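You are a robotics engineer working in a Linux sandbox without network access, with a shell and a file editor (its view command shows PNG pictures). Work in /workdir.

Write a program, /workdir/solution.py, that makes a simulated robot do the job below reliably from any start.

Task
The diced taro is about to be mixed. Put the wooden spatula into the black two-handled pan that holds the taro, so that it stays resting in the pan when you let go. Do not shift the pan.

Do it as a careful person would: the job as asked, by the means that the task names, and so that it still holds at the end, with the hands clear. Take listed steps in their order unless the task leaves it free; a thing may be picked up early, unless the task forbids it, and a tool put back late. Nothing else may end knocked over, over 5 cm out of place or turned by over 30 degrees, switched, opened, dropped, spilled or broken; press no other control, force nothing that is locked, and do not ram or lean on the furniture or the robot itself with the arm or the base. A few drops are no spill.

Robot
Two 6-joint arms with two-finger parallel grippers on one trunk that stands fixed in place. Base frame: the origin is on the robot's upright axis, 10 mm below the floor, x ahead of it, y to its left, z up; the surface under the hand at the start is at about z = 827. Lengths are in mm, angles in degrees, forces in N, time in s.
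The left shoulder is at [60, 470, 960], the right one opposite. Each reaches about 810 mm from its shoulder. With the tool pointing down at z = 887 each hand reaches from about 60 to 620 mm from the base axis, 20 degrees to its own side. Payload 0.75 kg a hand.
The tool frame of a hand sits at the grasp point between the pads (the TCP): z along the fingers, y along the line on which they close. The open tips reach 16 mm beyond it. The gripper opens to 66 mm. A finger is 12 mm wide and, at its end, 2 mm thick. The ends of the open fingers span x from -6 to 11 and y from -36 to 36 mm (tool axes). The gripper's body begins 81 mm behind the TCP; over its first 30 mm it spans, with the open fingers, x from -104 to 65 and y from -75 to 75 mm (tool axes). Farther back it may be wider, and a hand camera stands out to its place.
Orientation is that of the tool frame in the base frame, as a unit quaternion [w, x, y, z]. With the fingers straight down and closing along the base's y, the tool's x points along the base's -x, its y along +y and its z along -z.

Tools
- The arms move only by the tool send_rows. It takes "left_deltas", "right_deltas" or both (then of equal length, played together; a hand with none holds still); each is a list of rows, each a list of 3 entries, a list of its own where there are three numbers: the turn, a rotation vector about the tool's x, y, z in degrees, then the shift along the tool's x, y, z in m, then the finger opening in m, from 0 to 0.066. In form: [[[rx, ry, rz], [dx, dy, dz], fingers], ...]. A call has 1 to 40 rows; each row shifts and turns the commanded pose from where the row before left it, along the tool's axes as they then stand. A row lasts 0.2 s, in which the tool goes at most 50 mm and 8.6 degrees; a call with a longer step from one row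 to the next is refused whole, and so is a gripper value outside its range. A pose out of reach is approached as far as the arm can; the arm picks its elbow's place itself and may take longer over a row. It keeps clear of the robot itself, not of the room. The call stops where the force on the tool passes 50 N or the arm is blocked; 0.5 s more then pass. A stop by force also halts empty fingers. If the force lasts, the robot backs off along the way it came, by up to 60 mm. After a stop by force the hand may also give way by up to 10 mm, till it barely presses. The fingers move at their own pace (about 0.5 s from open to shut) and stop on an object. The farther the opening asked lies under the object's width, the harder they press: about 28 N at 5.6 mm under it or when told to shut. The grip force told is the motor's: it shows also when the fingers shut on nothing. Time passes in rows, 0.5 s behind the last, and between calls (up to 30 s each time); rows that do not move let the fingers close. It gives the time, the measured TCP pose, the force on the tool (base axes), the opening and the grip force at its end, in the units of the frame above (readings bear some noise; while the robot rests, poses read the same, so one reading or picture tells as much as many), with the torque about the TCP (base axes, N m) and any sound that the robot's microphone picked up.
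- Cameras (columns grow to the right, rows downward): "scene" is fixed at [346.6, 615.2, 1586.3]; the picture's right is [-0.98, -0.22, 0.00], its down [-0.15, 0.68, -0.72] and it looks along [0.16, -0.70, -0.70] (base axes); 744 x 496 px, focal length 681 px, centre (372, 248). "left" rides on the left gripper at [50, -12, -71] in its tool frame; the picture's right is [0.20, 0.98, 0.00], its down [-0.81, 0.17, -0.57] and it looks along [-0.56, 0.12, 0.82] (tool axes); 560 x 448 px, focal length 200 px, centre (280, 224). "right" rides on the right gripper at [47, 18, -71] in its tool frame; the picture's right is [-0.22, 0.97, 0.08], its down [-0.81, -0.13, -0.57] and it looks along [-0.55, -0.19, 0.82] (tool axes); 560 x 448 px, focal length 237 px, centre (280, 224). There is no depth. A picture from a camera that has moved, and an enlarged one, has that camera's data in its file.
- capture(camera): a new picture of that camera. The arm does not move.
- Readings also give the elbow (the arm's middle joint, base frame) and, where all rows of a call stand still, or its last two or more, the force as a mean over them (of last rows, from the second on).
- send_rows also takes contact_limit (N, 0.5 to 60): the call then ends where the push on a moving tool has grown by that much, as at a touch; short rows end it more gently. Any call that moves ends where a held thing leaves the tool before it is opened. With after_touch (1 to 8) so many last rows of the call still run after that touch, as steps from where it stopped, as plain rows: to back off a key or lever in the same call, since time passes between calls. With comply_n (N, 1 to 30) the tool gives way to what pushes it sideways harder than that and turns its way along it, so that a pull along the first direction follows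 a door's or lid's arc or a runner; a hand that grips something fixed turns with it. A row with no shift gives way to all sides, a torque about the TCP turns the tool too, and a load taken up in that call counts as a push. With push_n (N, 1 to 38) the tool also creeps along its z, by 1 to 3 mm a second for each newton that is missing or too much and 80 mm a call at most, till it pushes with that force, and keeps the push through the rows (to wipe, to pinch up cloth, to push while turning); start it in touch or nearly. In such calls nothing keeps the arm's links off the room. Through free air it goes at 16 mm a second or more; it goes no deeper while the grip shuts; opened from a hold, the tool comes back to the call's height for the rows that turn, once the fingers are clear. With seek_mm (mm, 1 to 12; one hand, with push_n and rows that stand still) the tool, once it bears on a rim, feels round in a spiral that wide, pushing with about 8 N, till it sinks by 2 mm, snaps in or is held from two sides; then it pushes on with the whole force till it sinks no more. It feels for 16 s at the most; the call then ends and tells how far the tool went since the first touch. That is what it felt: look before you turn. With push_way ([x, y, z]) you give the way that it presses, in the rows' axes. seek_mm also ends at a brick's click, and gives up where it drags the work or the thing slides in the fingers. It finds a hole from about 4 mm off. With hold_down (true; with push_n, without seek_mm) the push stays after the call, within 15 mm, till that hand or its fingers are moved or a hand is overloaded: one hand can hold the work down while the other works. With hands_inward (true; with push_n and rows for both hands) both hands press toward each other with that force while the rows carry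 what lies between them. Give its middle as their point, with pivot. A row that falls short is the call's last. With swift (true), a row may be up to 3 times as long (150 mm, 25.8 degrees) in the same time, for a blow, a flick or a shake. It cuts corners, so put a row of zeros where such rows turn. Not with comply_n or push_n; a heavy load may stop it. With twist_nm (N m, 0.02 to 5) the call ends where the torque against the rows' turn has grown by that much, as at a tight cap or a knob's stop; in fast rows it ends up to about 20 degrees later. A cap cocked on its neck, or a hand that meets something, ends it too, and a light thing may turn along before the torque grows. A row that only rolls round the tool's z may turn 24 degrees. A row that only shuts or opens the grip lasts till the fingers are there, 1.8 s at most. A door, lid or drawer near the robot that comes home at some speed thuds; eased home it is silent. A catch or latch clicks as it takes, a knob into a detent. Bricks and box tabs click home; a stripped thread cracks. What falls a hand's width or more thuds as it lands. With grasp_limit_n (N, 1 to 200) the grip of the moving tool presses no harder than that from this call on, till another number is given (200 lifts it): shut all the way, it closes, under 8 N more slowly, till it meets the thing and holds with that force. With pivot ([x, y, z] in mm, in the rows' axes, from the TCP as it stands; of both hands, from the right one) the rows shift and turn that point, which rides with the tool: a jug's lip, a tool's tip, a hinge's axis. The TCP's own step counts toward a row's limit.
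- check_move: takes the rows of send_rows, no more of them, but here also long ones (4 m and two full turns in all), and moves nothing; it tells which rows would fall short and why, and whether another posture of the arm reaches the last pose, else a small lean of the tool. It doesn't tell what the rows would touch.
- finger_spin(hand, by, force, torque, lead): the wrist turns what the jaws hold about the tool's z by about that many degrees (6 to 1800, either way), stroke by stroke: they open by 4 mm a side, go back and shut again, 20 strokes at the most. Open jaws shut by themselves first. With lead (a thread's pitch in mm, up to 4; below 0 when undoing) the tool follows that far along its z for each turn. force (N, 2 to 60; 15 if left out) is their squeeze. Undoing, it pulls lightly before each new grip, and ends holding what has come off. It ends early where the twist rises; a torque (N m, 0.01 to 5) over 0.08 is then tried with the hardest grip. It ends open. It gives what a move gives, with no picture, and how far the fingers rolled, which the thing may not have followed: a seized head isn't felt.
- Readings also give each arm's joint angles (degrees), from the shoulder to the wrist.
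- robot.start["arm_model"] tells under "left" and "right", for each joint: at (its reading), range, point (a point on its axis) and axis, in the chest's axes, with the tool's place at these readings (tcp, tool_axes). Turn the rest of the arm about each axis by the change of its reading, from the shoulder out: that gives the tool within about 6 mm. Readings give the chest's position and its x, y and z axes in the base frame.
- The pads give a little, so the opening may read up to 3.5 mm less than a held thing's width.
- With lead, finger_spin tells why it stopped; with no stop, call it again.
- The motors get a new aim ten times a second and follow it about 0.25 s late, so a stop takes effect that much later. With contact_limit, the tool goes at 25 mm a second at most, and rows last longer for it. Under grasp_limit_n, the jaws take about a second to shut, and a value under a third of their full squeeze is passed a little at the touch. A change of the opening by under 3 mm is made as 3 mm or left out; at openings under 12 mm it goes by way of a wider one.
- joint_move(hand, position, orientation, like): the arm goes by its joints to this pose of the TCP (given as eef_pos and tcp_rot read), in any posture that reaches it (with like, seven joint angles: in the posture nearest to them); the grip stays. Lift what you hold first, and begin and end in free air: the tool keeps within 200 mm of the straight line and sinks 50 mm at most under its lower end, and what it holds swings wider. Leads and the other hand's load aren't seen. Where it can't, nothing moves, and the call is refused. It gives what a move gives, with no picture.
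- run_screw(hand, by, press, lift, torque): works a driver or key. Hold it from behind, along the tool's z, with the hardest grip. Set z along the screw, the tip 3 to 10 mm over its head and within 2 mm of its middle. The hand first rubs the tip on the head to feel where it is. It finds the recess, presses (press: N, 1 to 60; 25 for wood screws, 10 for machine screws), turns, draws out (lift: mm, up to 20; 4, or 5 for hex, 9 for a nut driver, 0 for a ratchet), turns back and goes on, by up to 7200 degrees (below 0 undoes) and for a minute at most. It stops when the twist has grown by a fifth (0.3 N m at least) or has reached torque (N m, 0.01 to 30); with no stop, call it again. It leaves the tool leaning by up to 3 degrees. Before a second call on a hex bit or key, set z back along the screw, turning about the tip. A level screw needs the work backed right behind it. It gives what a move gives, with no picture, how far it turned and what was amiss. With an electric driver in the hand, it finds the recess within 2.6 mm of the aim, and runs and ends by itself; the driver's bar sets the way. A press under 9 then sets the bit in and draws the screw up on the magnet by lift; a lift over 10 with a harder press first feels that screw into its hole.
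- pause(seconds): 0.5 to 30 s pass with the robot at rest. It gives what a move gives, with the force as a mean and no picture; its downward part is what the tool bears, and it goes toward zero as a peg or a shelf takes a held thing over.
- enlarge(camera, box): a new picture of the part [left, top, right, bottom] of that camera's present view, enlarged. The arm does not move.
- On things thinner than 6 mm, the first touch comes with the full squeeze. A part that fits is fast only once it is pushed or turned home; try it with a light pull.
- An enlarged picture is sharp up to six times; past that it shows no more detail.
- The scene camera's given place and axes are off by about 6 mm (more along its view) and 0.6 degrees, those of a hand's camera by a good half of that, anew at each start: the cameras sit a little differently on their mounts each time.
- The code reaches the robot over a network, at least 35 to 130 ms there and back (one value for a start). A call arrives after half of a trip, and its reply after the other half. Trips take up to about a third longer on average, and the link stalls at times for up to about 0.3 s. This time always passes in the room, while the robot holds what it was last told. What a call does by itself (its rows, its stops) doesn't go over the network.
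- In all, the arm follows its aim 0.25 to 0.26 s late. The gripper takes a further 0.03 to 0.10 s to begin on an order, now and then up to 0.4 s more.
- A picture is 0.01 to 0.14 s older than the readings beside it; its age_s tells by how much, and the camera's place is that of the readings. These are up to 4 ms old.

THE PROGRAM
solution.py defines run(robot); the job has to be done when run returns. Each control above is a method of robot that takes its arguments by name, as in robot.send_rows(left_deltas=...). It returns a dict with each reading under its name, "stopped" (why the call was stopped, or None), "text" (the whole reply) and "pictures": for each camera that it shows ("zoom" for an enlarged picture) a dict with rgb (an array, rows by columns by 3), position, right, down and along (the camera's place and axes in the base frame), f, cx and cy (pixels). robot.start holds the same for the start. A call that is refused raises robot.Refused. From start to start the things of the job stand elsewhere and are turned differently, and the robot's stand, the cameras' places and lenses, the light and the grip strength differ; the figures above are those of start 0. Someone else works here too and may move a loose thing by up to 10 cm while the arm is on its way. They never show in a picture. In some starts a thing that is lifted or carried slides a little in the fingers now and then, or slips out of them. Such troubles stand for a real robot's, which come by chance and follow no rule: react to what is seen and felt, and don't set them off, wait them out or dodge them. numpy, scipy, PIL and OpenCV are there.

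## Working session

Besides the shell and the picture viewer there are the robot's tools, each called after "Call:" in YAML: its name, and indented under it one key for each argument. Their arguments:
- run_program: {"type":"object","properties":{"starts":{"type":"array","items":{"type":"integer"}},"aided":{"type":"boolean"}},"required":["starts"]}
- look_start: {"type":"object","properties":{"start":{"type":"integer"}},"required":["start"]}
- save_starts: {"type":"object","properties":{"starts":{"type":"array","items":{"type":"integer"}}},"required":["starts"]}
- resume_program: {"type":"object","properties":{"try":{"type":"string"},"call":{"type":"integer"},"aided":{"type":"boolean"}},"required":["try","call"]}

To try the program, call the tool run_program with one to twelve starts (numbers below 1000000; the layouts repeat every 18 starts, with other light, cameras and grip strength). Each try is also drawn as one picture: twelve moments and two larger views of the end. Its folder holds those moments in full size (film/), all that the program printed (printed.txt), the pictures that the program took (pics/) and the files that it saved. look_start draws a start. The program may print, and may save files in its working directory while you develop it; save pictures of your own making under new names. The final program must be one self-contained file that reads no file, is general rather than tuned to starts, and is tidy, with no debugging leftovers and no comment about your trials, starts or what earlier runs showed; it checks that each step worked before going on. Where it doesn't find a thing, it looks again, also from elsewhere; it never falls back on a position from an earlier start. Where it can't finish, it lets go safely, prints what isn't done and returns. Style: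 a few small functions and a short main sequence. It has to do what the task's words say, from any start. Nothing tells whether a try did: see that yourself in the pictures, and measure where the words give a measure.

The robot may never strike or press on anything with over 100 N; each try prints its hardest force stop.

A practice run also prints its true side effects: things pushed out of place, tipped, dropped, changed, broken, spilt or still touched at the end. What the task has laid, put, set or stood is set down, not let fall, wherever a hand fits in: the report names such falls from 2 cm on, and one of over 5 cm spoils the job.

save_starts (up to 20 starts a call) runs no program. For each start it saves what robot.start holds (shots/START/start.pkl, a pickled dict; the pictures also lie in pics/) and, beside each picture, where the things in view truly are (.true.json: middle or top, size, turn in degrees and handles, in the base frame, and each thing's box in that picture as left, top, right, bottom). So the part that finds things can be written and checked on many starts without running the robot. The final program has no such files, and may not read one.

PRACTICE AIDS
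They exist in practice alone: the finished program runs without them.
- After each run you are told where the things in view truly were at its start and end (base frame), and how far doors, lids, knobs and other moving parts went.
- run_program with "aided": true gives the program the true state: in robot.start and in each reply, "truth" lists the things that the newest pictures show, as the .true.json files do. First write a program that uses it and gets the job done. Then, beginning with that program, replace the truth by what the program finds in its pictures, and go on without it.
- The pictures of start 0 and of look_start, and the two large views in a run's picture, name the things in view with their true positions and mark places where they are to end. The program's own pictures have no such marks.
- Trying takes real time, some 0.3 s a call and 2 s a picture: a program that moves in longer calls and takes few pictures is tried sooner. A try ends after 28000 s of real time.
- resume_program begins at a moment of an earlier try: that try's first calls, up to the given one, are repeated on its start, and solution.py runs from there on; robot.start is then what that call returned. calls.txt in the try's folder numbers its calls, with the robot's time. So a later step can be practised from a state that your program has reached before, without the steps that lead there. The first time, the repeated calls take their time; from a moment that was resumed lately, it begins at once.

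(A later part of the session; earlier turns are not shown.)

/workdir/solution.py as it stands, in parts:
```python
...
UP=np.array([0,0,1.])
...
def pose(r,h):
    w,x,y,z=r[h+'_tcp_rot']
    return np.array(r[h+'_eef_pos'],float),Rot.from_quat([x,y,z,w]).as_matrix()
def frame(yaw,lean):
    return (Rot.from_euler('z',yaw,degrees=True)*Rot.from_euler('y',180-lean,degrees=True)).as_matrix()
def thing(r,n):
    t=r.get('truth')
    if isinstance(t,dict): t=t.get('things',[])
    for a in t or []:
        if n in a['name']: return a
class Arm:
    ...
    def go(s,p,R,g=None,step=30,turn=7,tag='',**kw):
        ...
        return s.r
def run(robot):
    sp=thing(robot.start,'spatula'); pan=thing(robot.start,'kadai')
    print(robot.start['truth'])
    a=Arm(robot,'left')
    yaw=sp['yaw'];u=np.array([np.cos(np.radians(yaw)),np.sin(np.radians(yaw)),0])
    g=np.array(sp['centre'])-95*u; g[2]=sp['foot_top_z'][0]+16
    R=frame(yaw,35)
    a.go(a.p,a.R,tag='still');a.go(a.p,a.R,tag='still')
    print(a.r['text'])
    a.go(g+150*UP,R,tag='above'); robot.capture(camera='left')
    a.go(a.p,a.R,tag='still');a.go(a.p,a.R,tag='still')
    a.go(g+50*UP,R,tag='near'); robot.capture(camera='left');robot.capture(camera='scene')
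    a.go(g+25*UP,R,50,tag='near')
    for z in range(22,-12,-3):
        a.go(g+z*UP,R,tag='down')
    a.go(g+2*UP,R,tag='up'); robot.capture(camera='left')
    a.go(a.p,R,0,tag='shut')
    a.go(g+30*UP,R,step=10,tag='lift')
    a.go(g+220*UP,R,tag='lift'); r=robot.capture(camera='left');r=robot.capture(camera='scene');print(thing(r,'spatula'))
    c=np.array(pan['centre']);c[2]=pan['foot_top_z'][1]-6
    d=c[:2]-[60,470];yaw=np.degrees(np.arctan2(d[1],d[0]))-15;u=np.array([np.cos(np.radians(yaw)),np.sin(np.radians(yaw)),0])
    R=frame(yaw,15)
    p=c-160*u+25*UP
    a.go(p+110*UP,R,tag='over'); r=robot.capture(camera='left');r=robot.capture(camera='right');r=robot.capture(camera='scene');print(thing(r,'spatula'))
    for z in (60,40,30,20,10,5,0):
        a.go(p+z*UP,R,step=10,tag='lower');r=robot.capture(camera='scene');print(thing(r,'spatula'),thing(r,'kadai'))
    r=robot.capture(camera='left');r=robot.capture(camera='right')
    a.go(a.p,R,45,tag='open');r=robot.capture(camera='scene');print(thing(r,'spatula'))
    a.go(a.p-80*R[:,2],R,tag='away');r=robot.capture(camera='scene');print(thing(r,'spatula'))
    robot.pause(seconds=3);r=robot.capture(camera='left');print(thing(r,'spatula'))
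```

View /workdir/runs/002_start11/film.png

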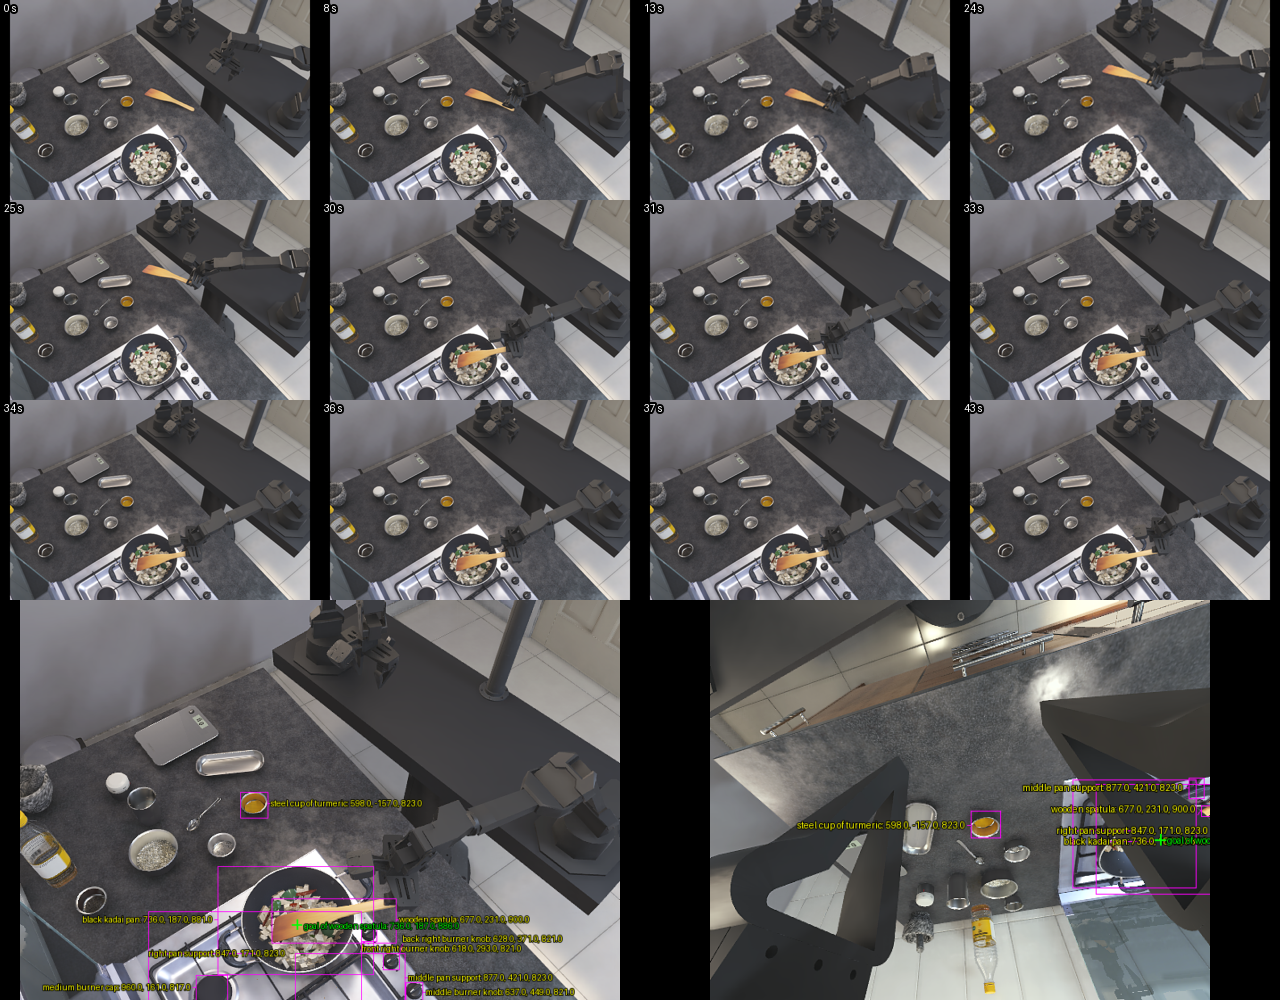

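```bash
cd /workdir && cat > my/tile.py <<'EOF'
import sys,cv2,numpy as np
def tile(ims,cols,out,w=None):
    if w: ims=[cv2.resize(i,(w,int(i.shape[0]*w/i.shape[1])),interpolation=cv2.INTER_AREA) for i in ims]
    H=max(i.shape[0] for i in ims);W=max(i.shape[1] for i in ims)
    rows=-(-len(ims)//cols); o=np.zeros((rows*H,cols*W,3),np.uint8)
    for k,i in enumerate(ims): o[k//cols*H:k//cols*H+i.shape[0],k%cols*W:k%cols*W+i.shape[1]]=i
    cv2.imwrite(out,o)
if __name__=='__main__':
    tile([cv2.putText(cv2.imread(f),f.split('/')[-1],(5,20),0,.6,(0,0,255),2) for f in sys.argv[4:]],int(sys.argv[2]),sys.argv[1],int(sys.argv[3]) or None)
EOF
cd runs/002_start11/pics; python3 /workdir/my/tile.py /workdir/my/a.png 3 480 004_left.png 009_left.png 027_left.png 032_left.png 035_left.png 052_left.png 059_left.png; cat ../calls.txt | head -8 | cut -c1-200
```

```text
1 0.8 s send_rows
2 1.7 s send_rows
3 4.7 s send_rows
4 4.8 s capture
5 5.7 s send_rows
6 6.5 s send_rows
7 8.0 s send_rows
8 8.1 s capture
```

View /workdir/my/a.png

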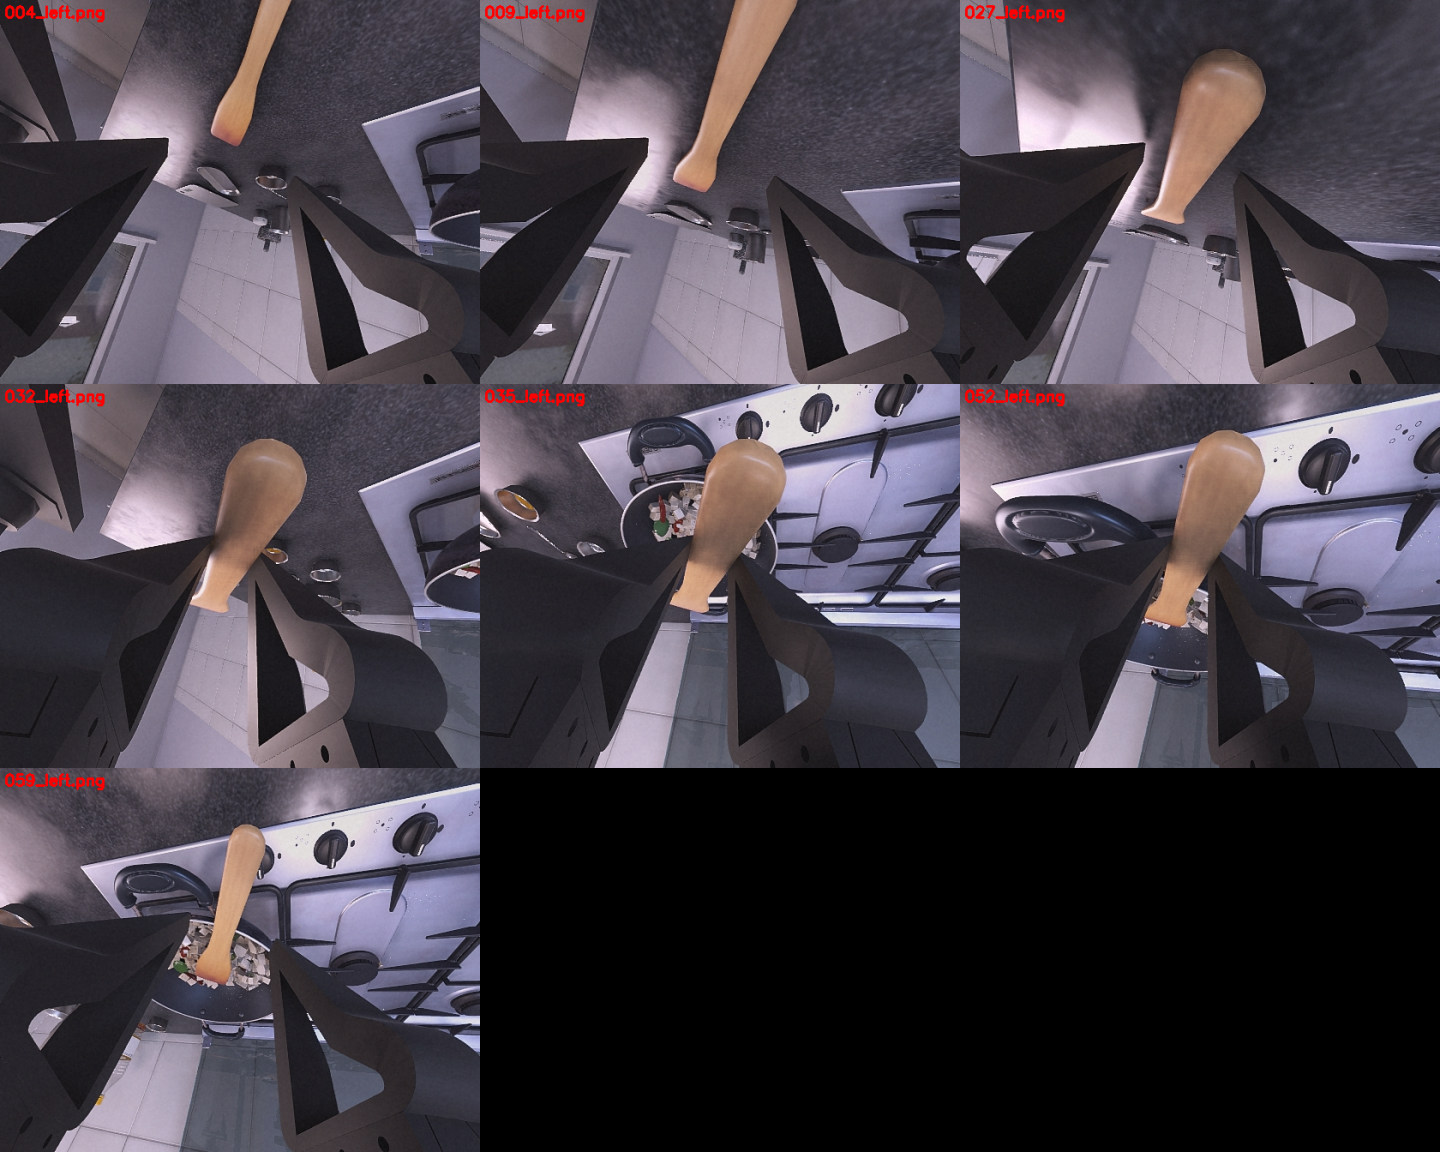

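Call:
save_starts:
  starts: [20,21,22,23,24,25,26,27,28,29,30,31,32,33,34,35,36,37,38,39]

```text
shots/20: start.pkl, pics/000_scene.true.json, pics/000_right.true.json, pics/000_left.true.json
shots/21: start.pkl, pics/000_scene.true.json, pics/000_right.true.json, pics/000_left.true.json
shots/22: start.pkl, pics/000_scene.true.json, pics/000_right.true.json, pics/000_left.true.json
shots/23: start.pkl, pics/000_scene.true.json, pics/000_right.true.json, pics/000_left.true.json
shots/24: start.pkl, pics/000_scene.true.json, pics/000_right.true.json, pics/000_left.true.json
shots/25: start.pkl, pics/000_scene.true.json, pics/000_right.true.json, pics/000_left.true.json
shots/26: start.pkl, pics/000_scene.true.json, pics/000_right.true.json, pics/000_left.true.json
shots/27: start.pkl, pics/000_scene.true.json, pics/000_right.true.json, pics/000_left.true.json
shots/28: start.pkl, pics/000_scene.true.json, pics/000_right.true.json, pics/000_left.true.json
shots/29: start.pkl, pics/000_scene.true.json, pics/000_right.true.json, pics/000_left.true.json
shots/30: start.pkl, pics/000_scene.true.json, pics/000_right.true.json, pics/000_left.true.json
shots/31: start.pkl, pics/000_scene.true.json, pics/000_right.true.json, pics/000_left.true.json
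shots/32: start.pkl, pics/000_scene.true.json, pics/000_right.true.json, pics/000_left.true.json
shots/33: start.pkl, pics/000_scene.true.json, pics/000_right.true.json, pics/000_left.true.json
shots/34: start.pkl, pics/000_scene.true.json, pics/000_right.true.json, pics/000_left.true.json
shots/35: start.pkl, pics/000_scene.true.json, pics/000_right.true.json, pics/000_left.true.json
shots/36: start.pkl, pics/000_scene.true.json, pics/000_right.true.json, pics/000_left.true.json
shots/37: start.pkl, pics/000_scene.true.json, pics/000_right.true.json, pics/000_left.true.json
shots/38: start.pkl, pics/000_scene.true.json, pics/000_right.true.json, pics/000_left.true.json
shots/39: start.pkl, pics/000_scene.true.json, pics/000_right.true.json, pics/000_left.true.json
```

Call:
save_starts:
  starts: [40,41,42,43,44,45,46,47,48,49,50,51,52,53,54,55,56,57,58,59]

```text
shots/40: start.pkl, pics/000_scene.true.json, pics/000_right.true.json, pics/000_left.true.json
shots/41: start.pkl, pics/000_scene.true.json, pics/000_right.true.json, pics/000_left.true.json
shots/42: start.pkl, pics/000_scene.true.json, pics/000_right.true.json, pics/000_left.true.json
shots/43: start.pkl, pics/000_scene.true.json, pics/000_right.true.json, pics/000_left.true.json
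shots/44: start.pkl, pics/000_scene.true.json, pics/000_right.true.json, pics/000_left.true.json
shots/45: start.pkl, pics/000_scene.true.json, pics/000_right.true.json, pics/000_left.true.json
shots/46: start.pkl, pics/000_scene.true.json, pics/000_right.true.json, pics/000_left.true.json
shots/47: start.pkl, pics/000_scene.true.json, pics/000_right.true.json, pics/000_left.true.json
shots/48: start.pkl, pics/000_scene.true.json, pics/000_right.true.json, pics/000_left.true.json
shots/49: start.pkl, pics/000_scene.true.json, pics/000_right.true.json, pics/000_left.true.json
shots/50: start.pkl, pics/000_scene.true.json, pics/000_right.true.json, pics/000_left.true.json
shots/51: start.pkl, pics/000_scene.true.json, pics/000_right.true.json, pics/000_left.true.json
shots/52: start.pkl, pics/000_scene.true.json, pics/000_right.true.json, pics/000_left.true.json
shots/53: start.pkl, pics/000_scene.true.json, pics/000_right.true.json, pics/000_left.true.json
shots/54: start.pkl, pics/000_scene.true.json, pics/000_right.true.json, pics/000_left.true.json
shots/55: start.pkl, pics/000_scene.true.json, pics/000_right.true.json, pics/000_left.true.json
shots/56: start.pkl, pics/000_scene.true.json, pics/000_right.true.json, pics/000_left.true.json
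shots/57: start.pkl, pics/000_scene.true.json, pics/000_right.true.json, pics/000_left.true.json
shots/58: start.pkl, pics/000_scene.true.json, pics/000_right.true.json, pics/000_left.true.json
shots/59: start.pkl, pics/000_scene.true.json, pics/000_right.true.json, pics/000_left.true.json
```

Call:
save_starts:
  starts: [60,61,62,63,64,65,66,67,68,69,70,71,72,73,74,75,76,77,78,79]

```text
shots/60: start.pkl, pics/000_scene.true.json, pics/000_right.true.json, pics/000_left.true.json
shots/61: start.pkl, pics/000_scene.true.json, pics/000_right.true.json, pics/000_left.true.json
shots/62: start.pkl, pics/000_scene.true.json, pics/000_right.true.json, pics/000_left.true.json
shots/63: start.pkl, pics/000_scene.true.json, pics/000_right.true.json, pics/000_left.true.json
shots/64: start.pkl, pics/000_scene.true.json, pics/000_right.true.json, pics/000_left.true.json
shots/65: start.pkl, pics/000_scene.true.json, pics/000_right.true.json, pics/000_left.true.json
shots/66: start.pkl, pics/000_scene.true.json, pics/000_right.true.json, pics/000_left.true.json
shots/67: start.pkl, pics/000_scene.true.json, pics/000_right.true.json, pics/000_left.true.json
shots/68: start.pkl, pics/000_scene.true.json, pics/000_right.true.json, pics/000_left.true.json
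shots/69: start.pkl, pics/000_scene.true.json, pics/000_right.true.json, pics/000_left.true.json
shots/70: start.pkl, pics/000_scene.true.json, pics/000_right.true.json, pics/000_left.true.json
shots/71: start.pkl, pics/000_scene.true.json, pics/000_right.true.json, pics/000_left.true.json
shots/72: start.pkl, pics/000_scene.true.json, pics/000_right.true.json, pics/000_left.true.json
shots/73: start.pkl, pics/000_scene.true.json, pics/000_right.true.json, pics/000_left.true.json
shots/74: start.pkl, pics/000_scene.true.json, pics/000_right.true.json, pics/000_left.true.json
shots/75: start.pkl, pics/000_scene.true.json, pics/000_right.true.json, pics/000_left.true.json
shots/76: start.pkl, pics/000_scene.true.json, pics/000_right.true.json, pics/000_left.true.json
shots/77: start.pkl, pics/000_scene.true.json, pics/000_right.true.json, pics/000_left.true.json
shots/78: start.pkl, pics/000_scene.true.json, pics/000_right.true.json, pics/000_left.true.json
shots/79: start.pkl, pics/000_scene.true.json, pics/000_right.true.json, pics/000_left.true.json
```

```bash
cd /workdir && cat > my/common.py <<'EOF'
import pickle, json, numpy as np, cv2, sys
sys.path.insert(0,'/workdir/my'); sys.path.insert(0,'/workdir')
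from tile import tile
np.set_printoptions(precision=1,suppress=True,linewidth=200)
def load(i):
    s=pickle.load(open(f'/workdir/shots/{i}/start.pkl','rb'))
    T={}
    for c in ('scene','left','right'):
        for t in json.load(open(f'/workdir/shots/{i}/pics/000_{c}.true.json'))['things']: T[t['name']]=t
    return s,T.get('wooden spatula'),T.get('black kadai pan')
def proj(p,P):
    d=np.asarray(P,float)-p['position']; z=d@p['along']
    return np.stack([p['cx']+p['f']*(d@p['right'])/z-.5,p['cy']+p['f']*(d@p['down'])/z-.5],-1)
def rect(p,c,yaw,a,b,res=1,img=None):
    u=np.array([np.cos(np.radians(yaw)),np.sin(np.radians(yaw)),0]);v=np.array([-u[1],u[0],0])
    A,B=np.meshgrid(np.arange(-a,a,res),np.arange(b,-b,-res))
    uv=proj(p,np.array(c)+A[...,None]*u+B[...,None]*v).astype(np.float32)
    return cv2.remap(p['rgb'][...,::-1].copy() if img is None else img,uv[...,0],uv[...,1],cv2.INTER_LINEAR)
EOF
python3 - <<'EOF'
import sys; sys.path.insert(0,'/workdir/my')
from common import *
ims=[]
for i in (5,14,16,15):
    s,sp,pan=load(i)
    im=rect(s['pictures']['scene'],sp['centre'],sp['yaw'],180,50,.5)
    for x in range(0,720,40): cv2.line(im,(x,0),(x,8),(0,255,0))
    c=np.array(pan['centre']);c[2]=pan['foot_top_z'][1]-10
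    ims.append(np.vstack([im,rect(s['pictures']['scene'],c,pan['yaw']+83,216,150,.6)[:,:720]]))
tile(ims,2,'/workdir/my/a.png')
EOF
```

```text
(no output)
```

View /workdir/my/a.png

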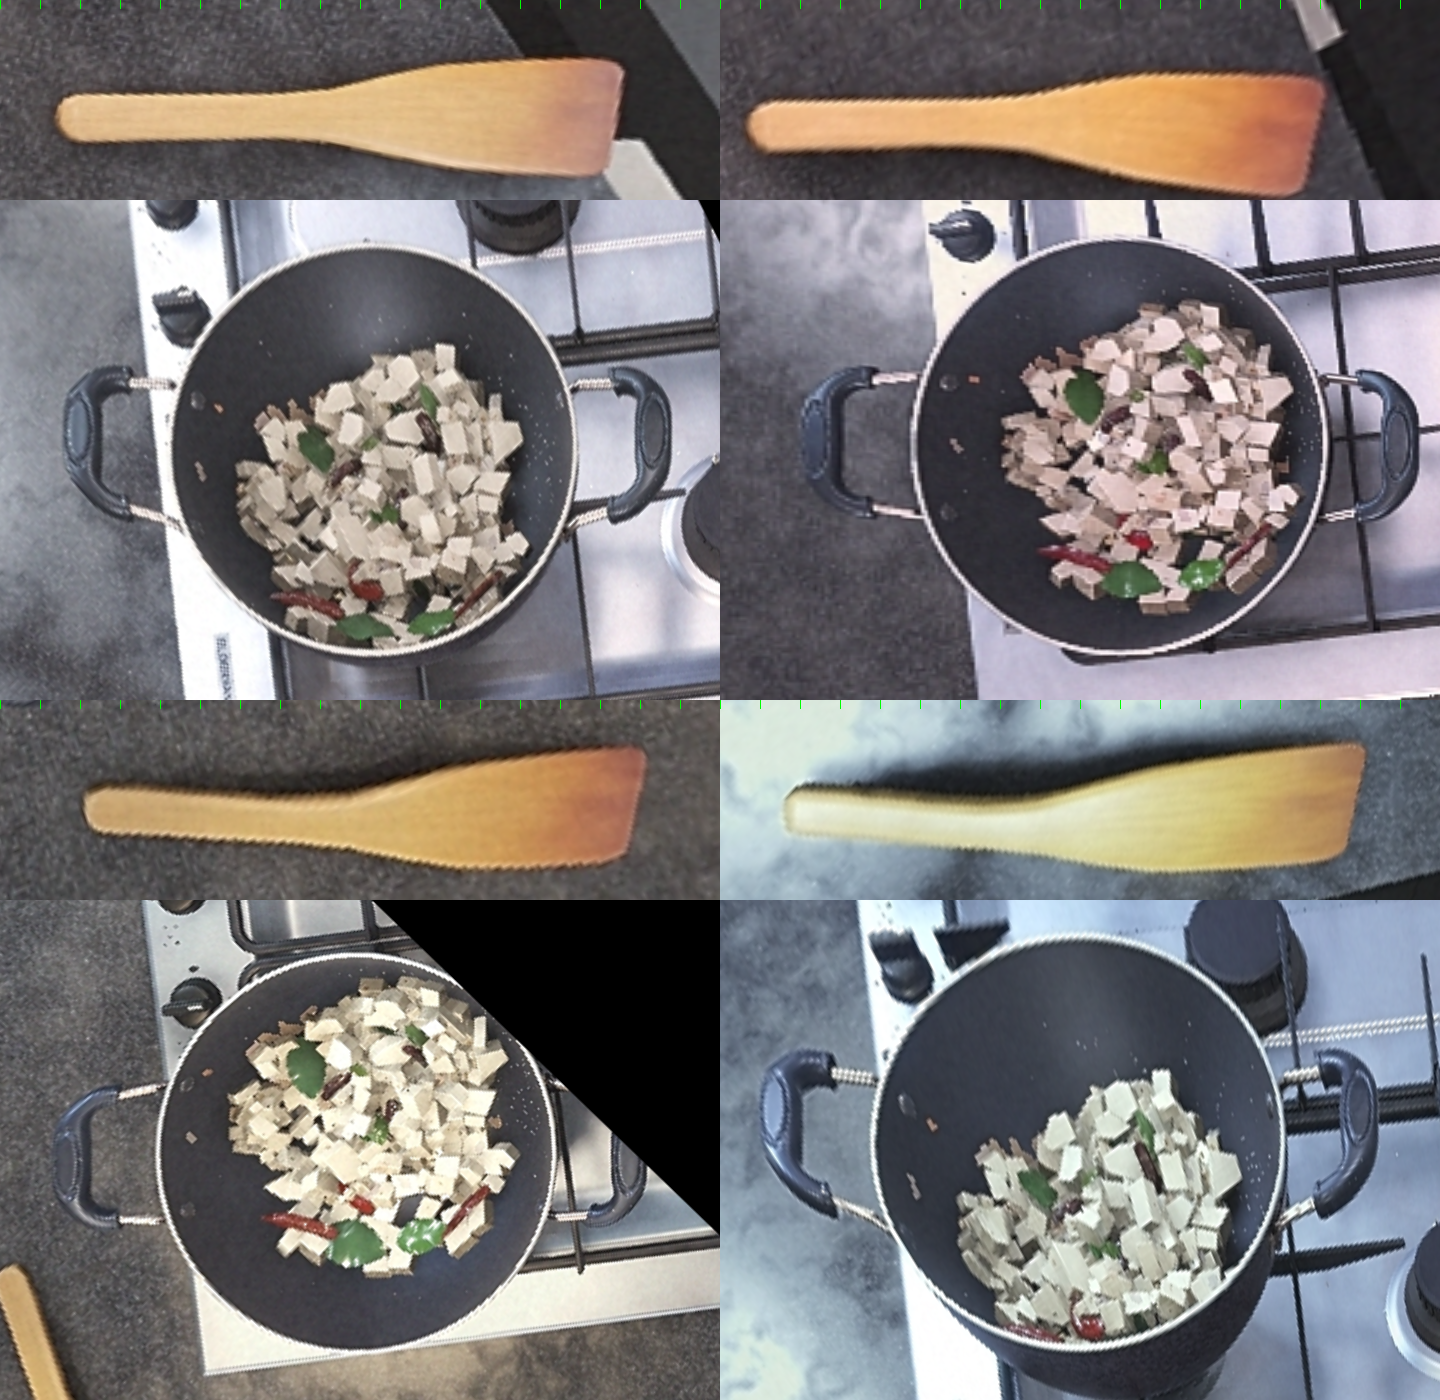

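```bash
cd /workdir && cp solution.py my/exp1.py && python3 - <<'EOF'
s=open('/workdir/my/exp1.py').read()
s=s[:s.index('def run(')]+'''
def run(robot):
    sp=thing(robot.start,'spatula')
    a=Arm(robot,'left')
    yaw=sp['yaw'];u=np.array([np.cos(np.radians(yaw)),np.sin(np.radians(yaw)),0])
    g=np.array(sp['centre'])-95*u; g[2]=sp['foot_top_z'][0]+16
    R=frame(yaw,35)
    a.go(g+150*UP,R,tag='above');a.go(g+25*UP,R,tag='above')
    a.go(g-25*UP,R,step=2,tag='touch',contact_limit=3);print(a.r['text'])
    a.go(a.p,R,tag='still');a.go(a.p,R,tag='still')
    a.p=pose(a.r,'left')[0]-8*UP
    a.go(a.p+5*UP,R,tag='ease')
    a.go(a.p,R,0,tag='shut')
    a.go(g+200*UP,R,tag='lift')
    cam=robot.start['pictures']['scene']
    out=[]
    for mode in ('edge','face'):
        c=np.array([430,0,1030.]); d=cam['position']-c; d/=np.linalg.norm(d)
        u=np.cross(d,UP);u/=np.linalg.norm(u)
        if u[1]>0:u=-u
        n=d if mode=='face' else np.cross(u,d)
        if n[2]<0:n=-n
        S=np.c_[u,np.cross(n,u),n]
        a.go(c-95*u,S@frame(0,35),tag=mode)
        t=thing(robot.capture(camera='scene'),'spatula'); e=np.array(t['centre'])-cam['position']
        x,y=cam['cx']+cam['f']*(e@cam['right'])/(e@cam['along']),cam['cy']+cam['f']*(e@cam['down'])/(e@cam['along'])
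        r=robot.enlarge(camera='scene',box=[int(x-99),int(y-66),int(x+99),int(y+66)])
        out.append((r['pictures']['zoom'],t,S))
    pickle.dump(out,open('side.pkl','wb'))
'''
open('/workdir/solution.py','w').write(s)
EOF
```

```text
(no output)
```

Call:
run_program:
  starts: [11]
  aided: true

```text
start 11: the program ran to its end; ended at 19 s after 14 calls; force stops 0; side effects: none; picture: runs/006_start11/film.png
truly, at the start (base frame, mm): wooden spatula middle [412.0, -27.0, 814.0], turned -69.0 degrees; black kadai pan middle [736.0, 188.0, 881.0], turned -97.0 degrees; front right burner knob middle [618.0, 293.0, 821.0], turned to 0.0 degrees (shut 0.0, open 180.0); steel cup of turmeric middle [598.0, -157.0, 823.0], turned -104.0 degrees
truly, at the end (base frame, mm): wooden spatula middle [424.0, 24.0, 814.0], turned -71.0 degrees; black kadai pan middle [736.0, 188.0, 881.0], turned -97.0 degrees; top drawer middle [520.0, -38.0, 698.0], slid to 0.0 (shut 0.0, open 441.0); steel cup of turmeric middle [598.0, -157.0, 823.0], turned -104.0 degrees; front right burner knob middle [618.0, 293.0, 821.0], turned to 0.0 degrees (shut 0.0, open 180.0)
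truly, parts that move: front right burner knob turns from 0 (shut) to 180 (open) degrees: 0 at the start, 0 to 0 on the way, 0 at the end; top drawer slides from 0 (shut) to 441 (open) mm: 0 at the start, 0 to 0 on the way, 0 at the end; back right burner knob turns from 0 (shut) to 180 (open) degrees: 0 at the start, 0 to 0 on the way, 0 at the end; second drawer slides from 0 (shut) to 441 (open) mm: 0 at the start, 0 to 0 on the way, 0 at the end; third drawer slides from 0 (shut) to 441 (open) mm: 0 at the start, 0 to 0 on the way, 0 at the end
-0.3] F [3.2, -2.0, -1.2] w 66.0 0.0 stopped in row 11 (left hand): the force on the tool changed by as much as was asked; the commanded pose now lies on the row's line, as far along as the tool got [] ([424.0, 24.0, 814.0], -71.0, 0, [806.0, 822.0], [[404.0, 83.0, 817.0]])
clock: 7.2
left_eef_pos: [380.3, 58.4, 838.9]
left_tcp_rot: [0.256, 0.542, 0.782, -0.171]
left_ft_force: [3.2, -2.0, -1.2]
left_wrist_torque: [0.0, 0.11, -0.07]
left_grip_width: 66.0
left_grasp_force: 0.0
left_joint angles: [47.6, 26.6, 0.0, 105.4, 41.2, 18.4, -58.0]
left_elbow: [187.1, 331.9, 1202.1]
right_eef_pos: [272.2, -100.3, 1113.5]
right_tcp_rot: [-0.003, 0.001, 1.0, -0.005]
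right_ft_force: [-4.5, -5.0, -4.4]
right_wrist_torque: [0.16, -0.24, -0.07]
right_grip_width: 66.0
right_grasp_force: 0.0
right_joint angles: [60.1, 16.1, 0.0, 58.2, 0.1, 106.5, 60.1]
right_elbow: [129.9, -349.0, 1232.0]
left joints allow a turn about the tool's z of: [120.0, -230.0]
chest position: [0.0, 0.1, 960.1]
chest axes: [[1.0, 0.0, 0.0], [0.0, 1.0, 0.0], [0.0, 0.0, 1.0]]
stopped in row 11 (left hand): the force on the tool changed by as much as was asked; the commanded pose now lies on the row's line, as far along as the tool got
still 8.1 cmd [378.   61.7 797. ] err [ 2.3 -3.3 41.9] [-0.5 -0.9 -0.2] F [3.1, -2.2, -0.1] w 66.0 0.1 None [] ([424.0, 24.0, 814.0], -71.0, 0, [806.0, 822.0], [[404.0, 83.0, 817.0]])
still 8.9 cmd [378.   61.7 797. ] err [ 2.3 -3.3 41.9] [-0.5 -0.9 -0.2] F [3.4, -2.2, -0.5] w 66.0 0.0 None [] ([424.0, 24.0, 814.0], -71.0, 0, [806.0, 822.0], [[404.0, 83.0, 817.0]])
ease 9.7 cmd [380.3  58.4 835.9] err [-0.5  1.   2.8] [-0.1 -0.7 -0.3] F [-1.0, -0.2, -4.2] w 66.0 0.0 None [] ([424.0, 24.0, 814.0], -71.0, 0, [806.0, 822.0], [[404.0, 83.0, 817.0]])
shut 11.0 cmd [380.3  58.4 835.9] err [-1.5  1.4  2.4] [ 0.1 -0.2 -0. ] F [-0.8, -0.6, -3.6] w 0.0 24.7 None [] ([424.0, 24.0, 814.0], -71.0, 0, [806.0, 822.0], [[404.0, 83.0, 817.0]])
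lift 13.0 cmd [ 378.    61.7 1022. ] err [-1.9  1.5 -8.8] [0.7 0.7 0.3] F [1.0, 0.0, -8.8] w 0.0 24.5 None [] ([424.0, 24.0, 814.0], -71.0, 0, [806.0, 822.0], [[404.0, 83.0, 817.0]])
edge 15.3 cmd [ 363.3   67.6 1030. ] err [-2.7  4.5 10.6] [-0.8 -0.1 -0.2] F [-3.9, 15.3, -2.3] w 0.0 24.4 None [] ([424.0, 24.0, 814.0], -71.0, 0, [806.0, 822.0], [[404.0, 83.0, 817.0]])
face 18.8 cmd [ 363.3   67.6 1030. ] err [-2.7  1.6 11.7] [-0.3 -1.4  0.1] F [2.5, -4.2, 3.3] w 0.0 24.3 None [] ([424.0, 24.0, 814.0], -71.0, 0, [806.0, 822.0], [[404.0, 83.0, 817.0]])
```

```bash
cd /workdir && python3 - <<'EOF'
s=open('/workdir/solution.py').read()
a=s.index("    yaw=sp['yaw']");b=s.index("    a.go(a.p,R,0,tag='shut')")
s=s[:a]+'''    for h in (150,50,25,-6):
        sp=thing(a.r,'spatula')
        yaw=sp['yaw'];u=np.array([np.cos(np.radians(yaw)),np.sin(np.radians(yaw)),0])
        g=np.array(sp['centre'])-105*u; g[2]=sp['foot_top_z'][0]+16
        R=frame(yaw,35)
        a.go(g+h*UP,R,tag='above',step=30 if h>30 else 6)
'''+s[b:]
open('/workdir/solution.py','w').write(s)
EOF
```

```text
(no output)
```

Call:
run_program:
  starts: [11]
  aided: true

```text
start 11: the program ran to its end; ended at 17 s after 12 calls; force stops 0; side effects: spatula is still touched; picture: runs/007_start11/film.png
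truly, at the start (base frame, mm): wooden spatula middle [412.0, -27.0, 814.0], turned -69.0 degrees; black kadai pan middle [736.0, 188.0, 881.0], turned -97.0 degrees; front right burner knob middle [618.0, 293.0, 821.0], turned to 0.0 degrees (shut 0.0, open 180.0); steel cup of turmeric middle [598.0, -157.0, 823.0], turned -104.0 degrees
truly, at the end (base frame, mm): wooden spatula middle [434.0, -9.0, 1026.0], turned -43.0 degrees; black kadai pan middle [736.0, 188.0, 881.0], turned -97.0 degrees; top drawer middle [520.0, -38.0, 698.0], slid to 0.0 (shut 0.0, open 441.0); steel cup of turmeric middle [598.0, -157.0, 823.0], turned -104.0 degrees; front right burner knob middle [618.0, 293.0, 821.0], turned to 0.0 degrees (shut 0.0, open 180.0)
truly, parts that move: front right burner knob turns from 0 (shut) to 180 (open) degrees: 0 at the start, 0 to 0 on the way, 0 at the end; top drawer slides from 0 (shut) to 441 (open) mm: 0 at the start, 0 to 0 on the way, 0 at the end; back right burner knob turns from 0 (shut) to 180 (open) degrees: 0 at the start, 0 to 0 on the way, 0 at the end; second drawer slides from 0 (shut) to 441 (open) mm: 0 at the start, 0 to 0 on the way, 0 at the end; third drawer slides from 0 (shut) to 441 (open) mm: 0 at the start, 0 to 0 on the way, 0 at the end
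above 2.8 cmd [374.4  71.  972. ] err [-0.1 -1.4  8. ] [-0.1 -0.4  0.1] F [1.1, -1.6, 7.3] w 66.0 0.1 None [] ([412.0, -27.0, 814.0], -69.0, 0, [806.0, 822.0], [[389.0, 32.0, 817.0]])
above 4.2 cmd [374.4  71.  872. ] err [ 0.9 -2.6  8.7] [-0.3 -0.4  0. ] F [1.5, -1.4, 5.5] w 66.0 0.0 None [] ([412.0, -27.0, 814.0], -69.0, 0, [806.0, 822.0], [[389.0, 32.0, 817.0]])
above 5.9 cmd [374.4  71.  847. ] err [ 1.2 -2.9  7.2] [-0.4 -0.3 -0. ] F [1.6, -0.9, 5.7] w 66.0 0.0 None [] ([412.0, -27.0, 814.0], -69.0, 0, [806.0, 822.0], [[389.0, 32.0, 817.0]])
above 7.7 cmd [374.4  71.  816. ] err [ 0.1 -2.8  8.7] [-0.7 -0.5 -0.4] F [0.3, -0.9, 7.0] w 66.0 0.1 None [] ([412.0, -27.0, 814.0], -69.0, 0, [806.0, 822.0], [[389.0, 32.0, 817.0]])
shut 9.0 cmd [374.4  71.  816. ] err [ 3.9 -0.3  8.4] [-0.4 -0.9  0.1] F [-0.1, 3.3, 6.2] w 21.1 33.0 None [] ([419.0, -25.0, 814.0], -67.0, 0, [806.0, 823.0], [[395.0, 33.0, 817.0]])
lift 11.0 cmd [ 374.4   71.  1022. ] err [  0.    1.3 -17.7] [1.6 1.4 0. ] F [1.1, -0.5, -8.9] w 21.1 33.2 None [] ([413.0, -24.0, 994.0], -67.0, 1, [984.0, 1004.0], [[389.0, 34.0, 997.0]])
edge 13.3 cmd [ 363.3   67.6 1030. ] err [-0.4  2.4  0.4] [-0.   0.4  0.1] F [-3.5, 15.2, -2.4] w 21.1 32.8 None [] ([439.0, 2.0, 1024.0], -45.0, 49, [994.0, 1053.0], [[393.0, 45.0, 1024.0]])
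face 16.8 cmd [ 363.3   67.6 1030. ] err [ 0.4 -0.3  2.1] [ 0.  -0.7 -0. ] F [2.0, -4.2, 3.2] w 21.1 33.3 None [] ([434.0, -9.0, 1027.0], -43.0, 40, [1001.0, 1052.0], [[390.0, 35.0, 1028.0]])
```

```bash
cd /workdir && python3 - <<'EOF'
import sys; sys.path.insert(0,'/workdir/my')
from common import *
ims=[]
for k,(p,t,S) in enumerate(pickle.load(open('runs/007_start11/side.pkl','rb'))):
    print({a:b for a,b in p.items() if a!='rgb'},p['rgb'].shape)
    A,B=np.meshgrid(np.arange(-170,170,.25),np.arange(45,-45,-.25))
    uv=proj(p,np.array(t['centre'])+A[...,None]*S[:,0]+B[...,None]*S[:,2-k]).astype(np.float32)
    im=cv2.remap(p['rgb'][...,::-1].copy(),uv[...,0],uv[...,1],cv2.INTER_LINEAR)
    m=(im[...,2].astype(int)-im[...,0])>38
    n,l,st,_=cv2.connectedComponentsWithStats(m.astype(np.uint8)); m=l==1+np.argmax(st[1:,4])
    xs=np.where(m.any(0))[0]; L=(xs[-1]-xs[0])/4; print('L',L)
    for s in (0.01,.03,.06,.1,.2,.3,.4,.45,.5,.55,.6,.65,.7,.8,.9,.95,.97,.99):
        x=int(xs[0]+s*L*4); ys=B[m[:,x],x]; print(s,ys.max(),ys.min(),'w',ys.max()-ys.min(),'c',(ys.max()+ys.min())/2,end=' | ')
    print()
    ims.append(im)
tile(ims,1,'/workdir/my/a.png')
EOF
```

```text
{'position': array([1020.5,  582.7, 2011.5]), 'right': array([-0.7,  0.7,  0. ]), 'down': array([ 0.5,  0.6, -0.6]), 'along': array([-0.4, -0.4, -0.8]), 'f': 2560.3, 'cx': 270.5, 'cy': 409.6, 'age_s': 0.038} (496, 744, 3)
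L 240.75
0.01 14.5 6.25 w 8.25 c 10.375 | 0.03 14.75 6.75 w 8.0 c 10.75 | 0.06 15.5 7.5 w 8.0 c 11.5 | 0.1 16.5 8.5 w 8.0 c 12.5 | 0.2 18.5 10.5 w 8.0 c 14.5 | 0.3 19.5 11.75 w 7.75 c 15.625 | 0.4 19.75 12.0 w 7.75 c 15.875 | 0.45 19.25 11.75 w 7.5 c 15.5 | 0.5 18.5 11.5 w 7.0 c 15.0 | 0.55 17.0 11.0 w 6.0 c 14.0 | 0.6 15.75 10.0 w 5.75 c 12.875 | 0.65 15.25 9.25 w 6.0 c 12.25 | 0.7 13.25 8.0 w 5.25 c 10.625 | 0.8 10.75 6.0 w 4.75 c 8.375 | 0.9 8.0 3.75 w 4.25 c 5.875 | 0.95 6.0 3.0 w 3.0 c 4.5 | 0.97 5.25 2.75 w 2.5 c 4.0 | 0.99 4.75 3.25 w 1.5 c 4.0 | 
{'position': array([1020.5,  582.7, 2011.5]), 'right': array([-0.7,  0.7,  0. ]), 'down': array([ 0.5,  0.6, -0.6]), 'along': array([-0.4, -0.4, -0.8]), 'f': 2560.3, 'cx': 278.1, 'cy': 432.1, 'age_s': 0.053} (496, 744, 3)
L 226.0
0.01 -2.0 -24.25 w 22.25 c -13.125 | 0.03 -2.0 -24.25 w 22.25 c -13.125 | 0.06 -2.0 -24.0 w 22.0 c -13.0 | 0.1 -1.75 -23.5 w 21.75 c -12.625 | 0.2 -1.25 -22.75 w 21.5 c -12.0 | 0.3 1.25 -24.25 w 25.5 c -11.5 | 0.4 6.5 -28.0 w 34.5 c -10.75 | 0.45 9.5 -30.5 w 40.0 c -10.5 | 0.5 12.25 -32.5 w 44.75 c -10.125 | 0.55 14.5 -34.25 w 48.75 c -9.875 | 0.6 16.25 -35.25 w 51.5 c -9.5 | 0.65 17.25 -36.25 w 53.5 c -9.5 | 0.7 18.25 -36.75 w 55.0 c -9.25 | 0.8 20.0 -37.25 w 57.25 c -8.625 | 0.9 21.25 -37.25 w 58.5 c -8.0 | 0.95 21.5 -33.75 w 55.25 c -6.125 | 0.97 21.0 -22.0 w 43.0 c -0.5 | 0.99 19.5 1.25 w 18.25 c 10.375 | 
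```

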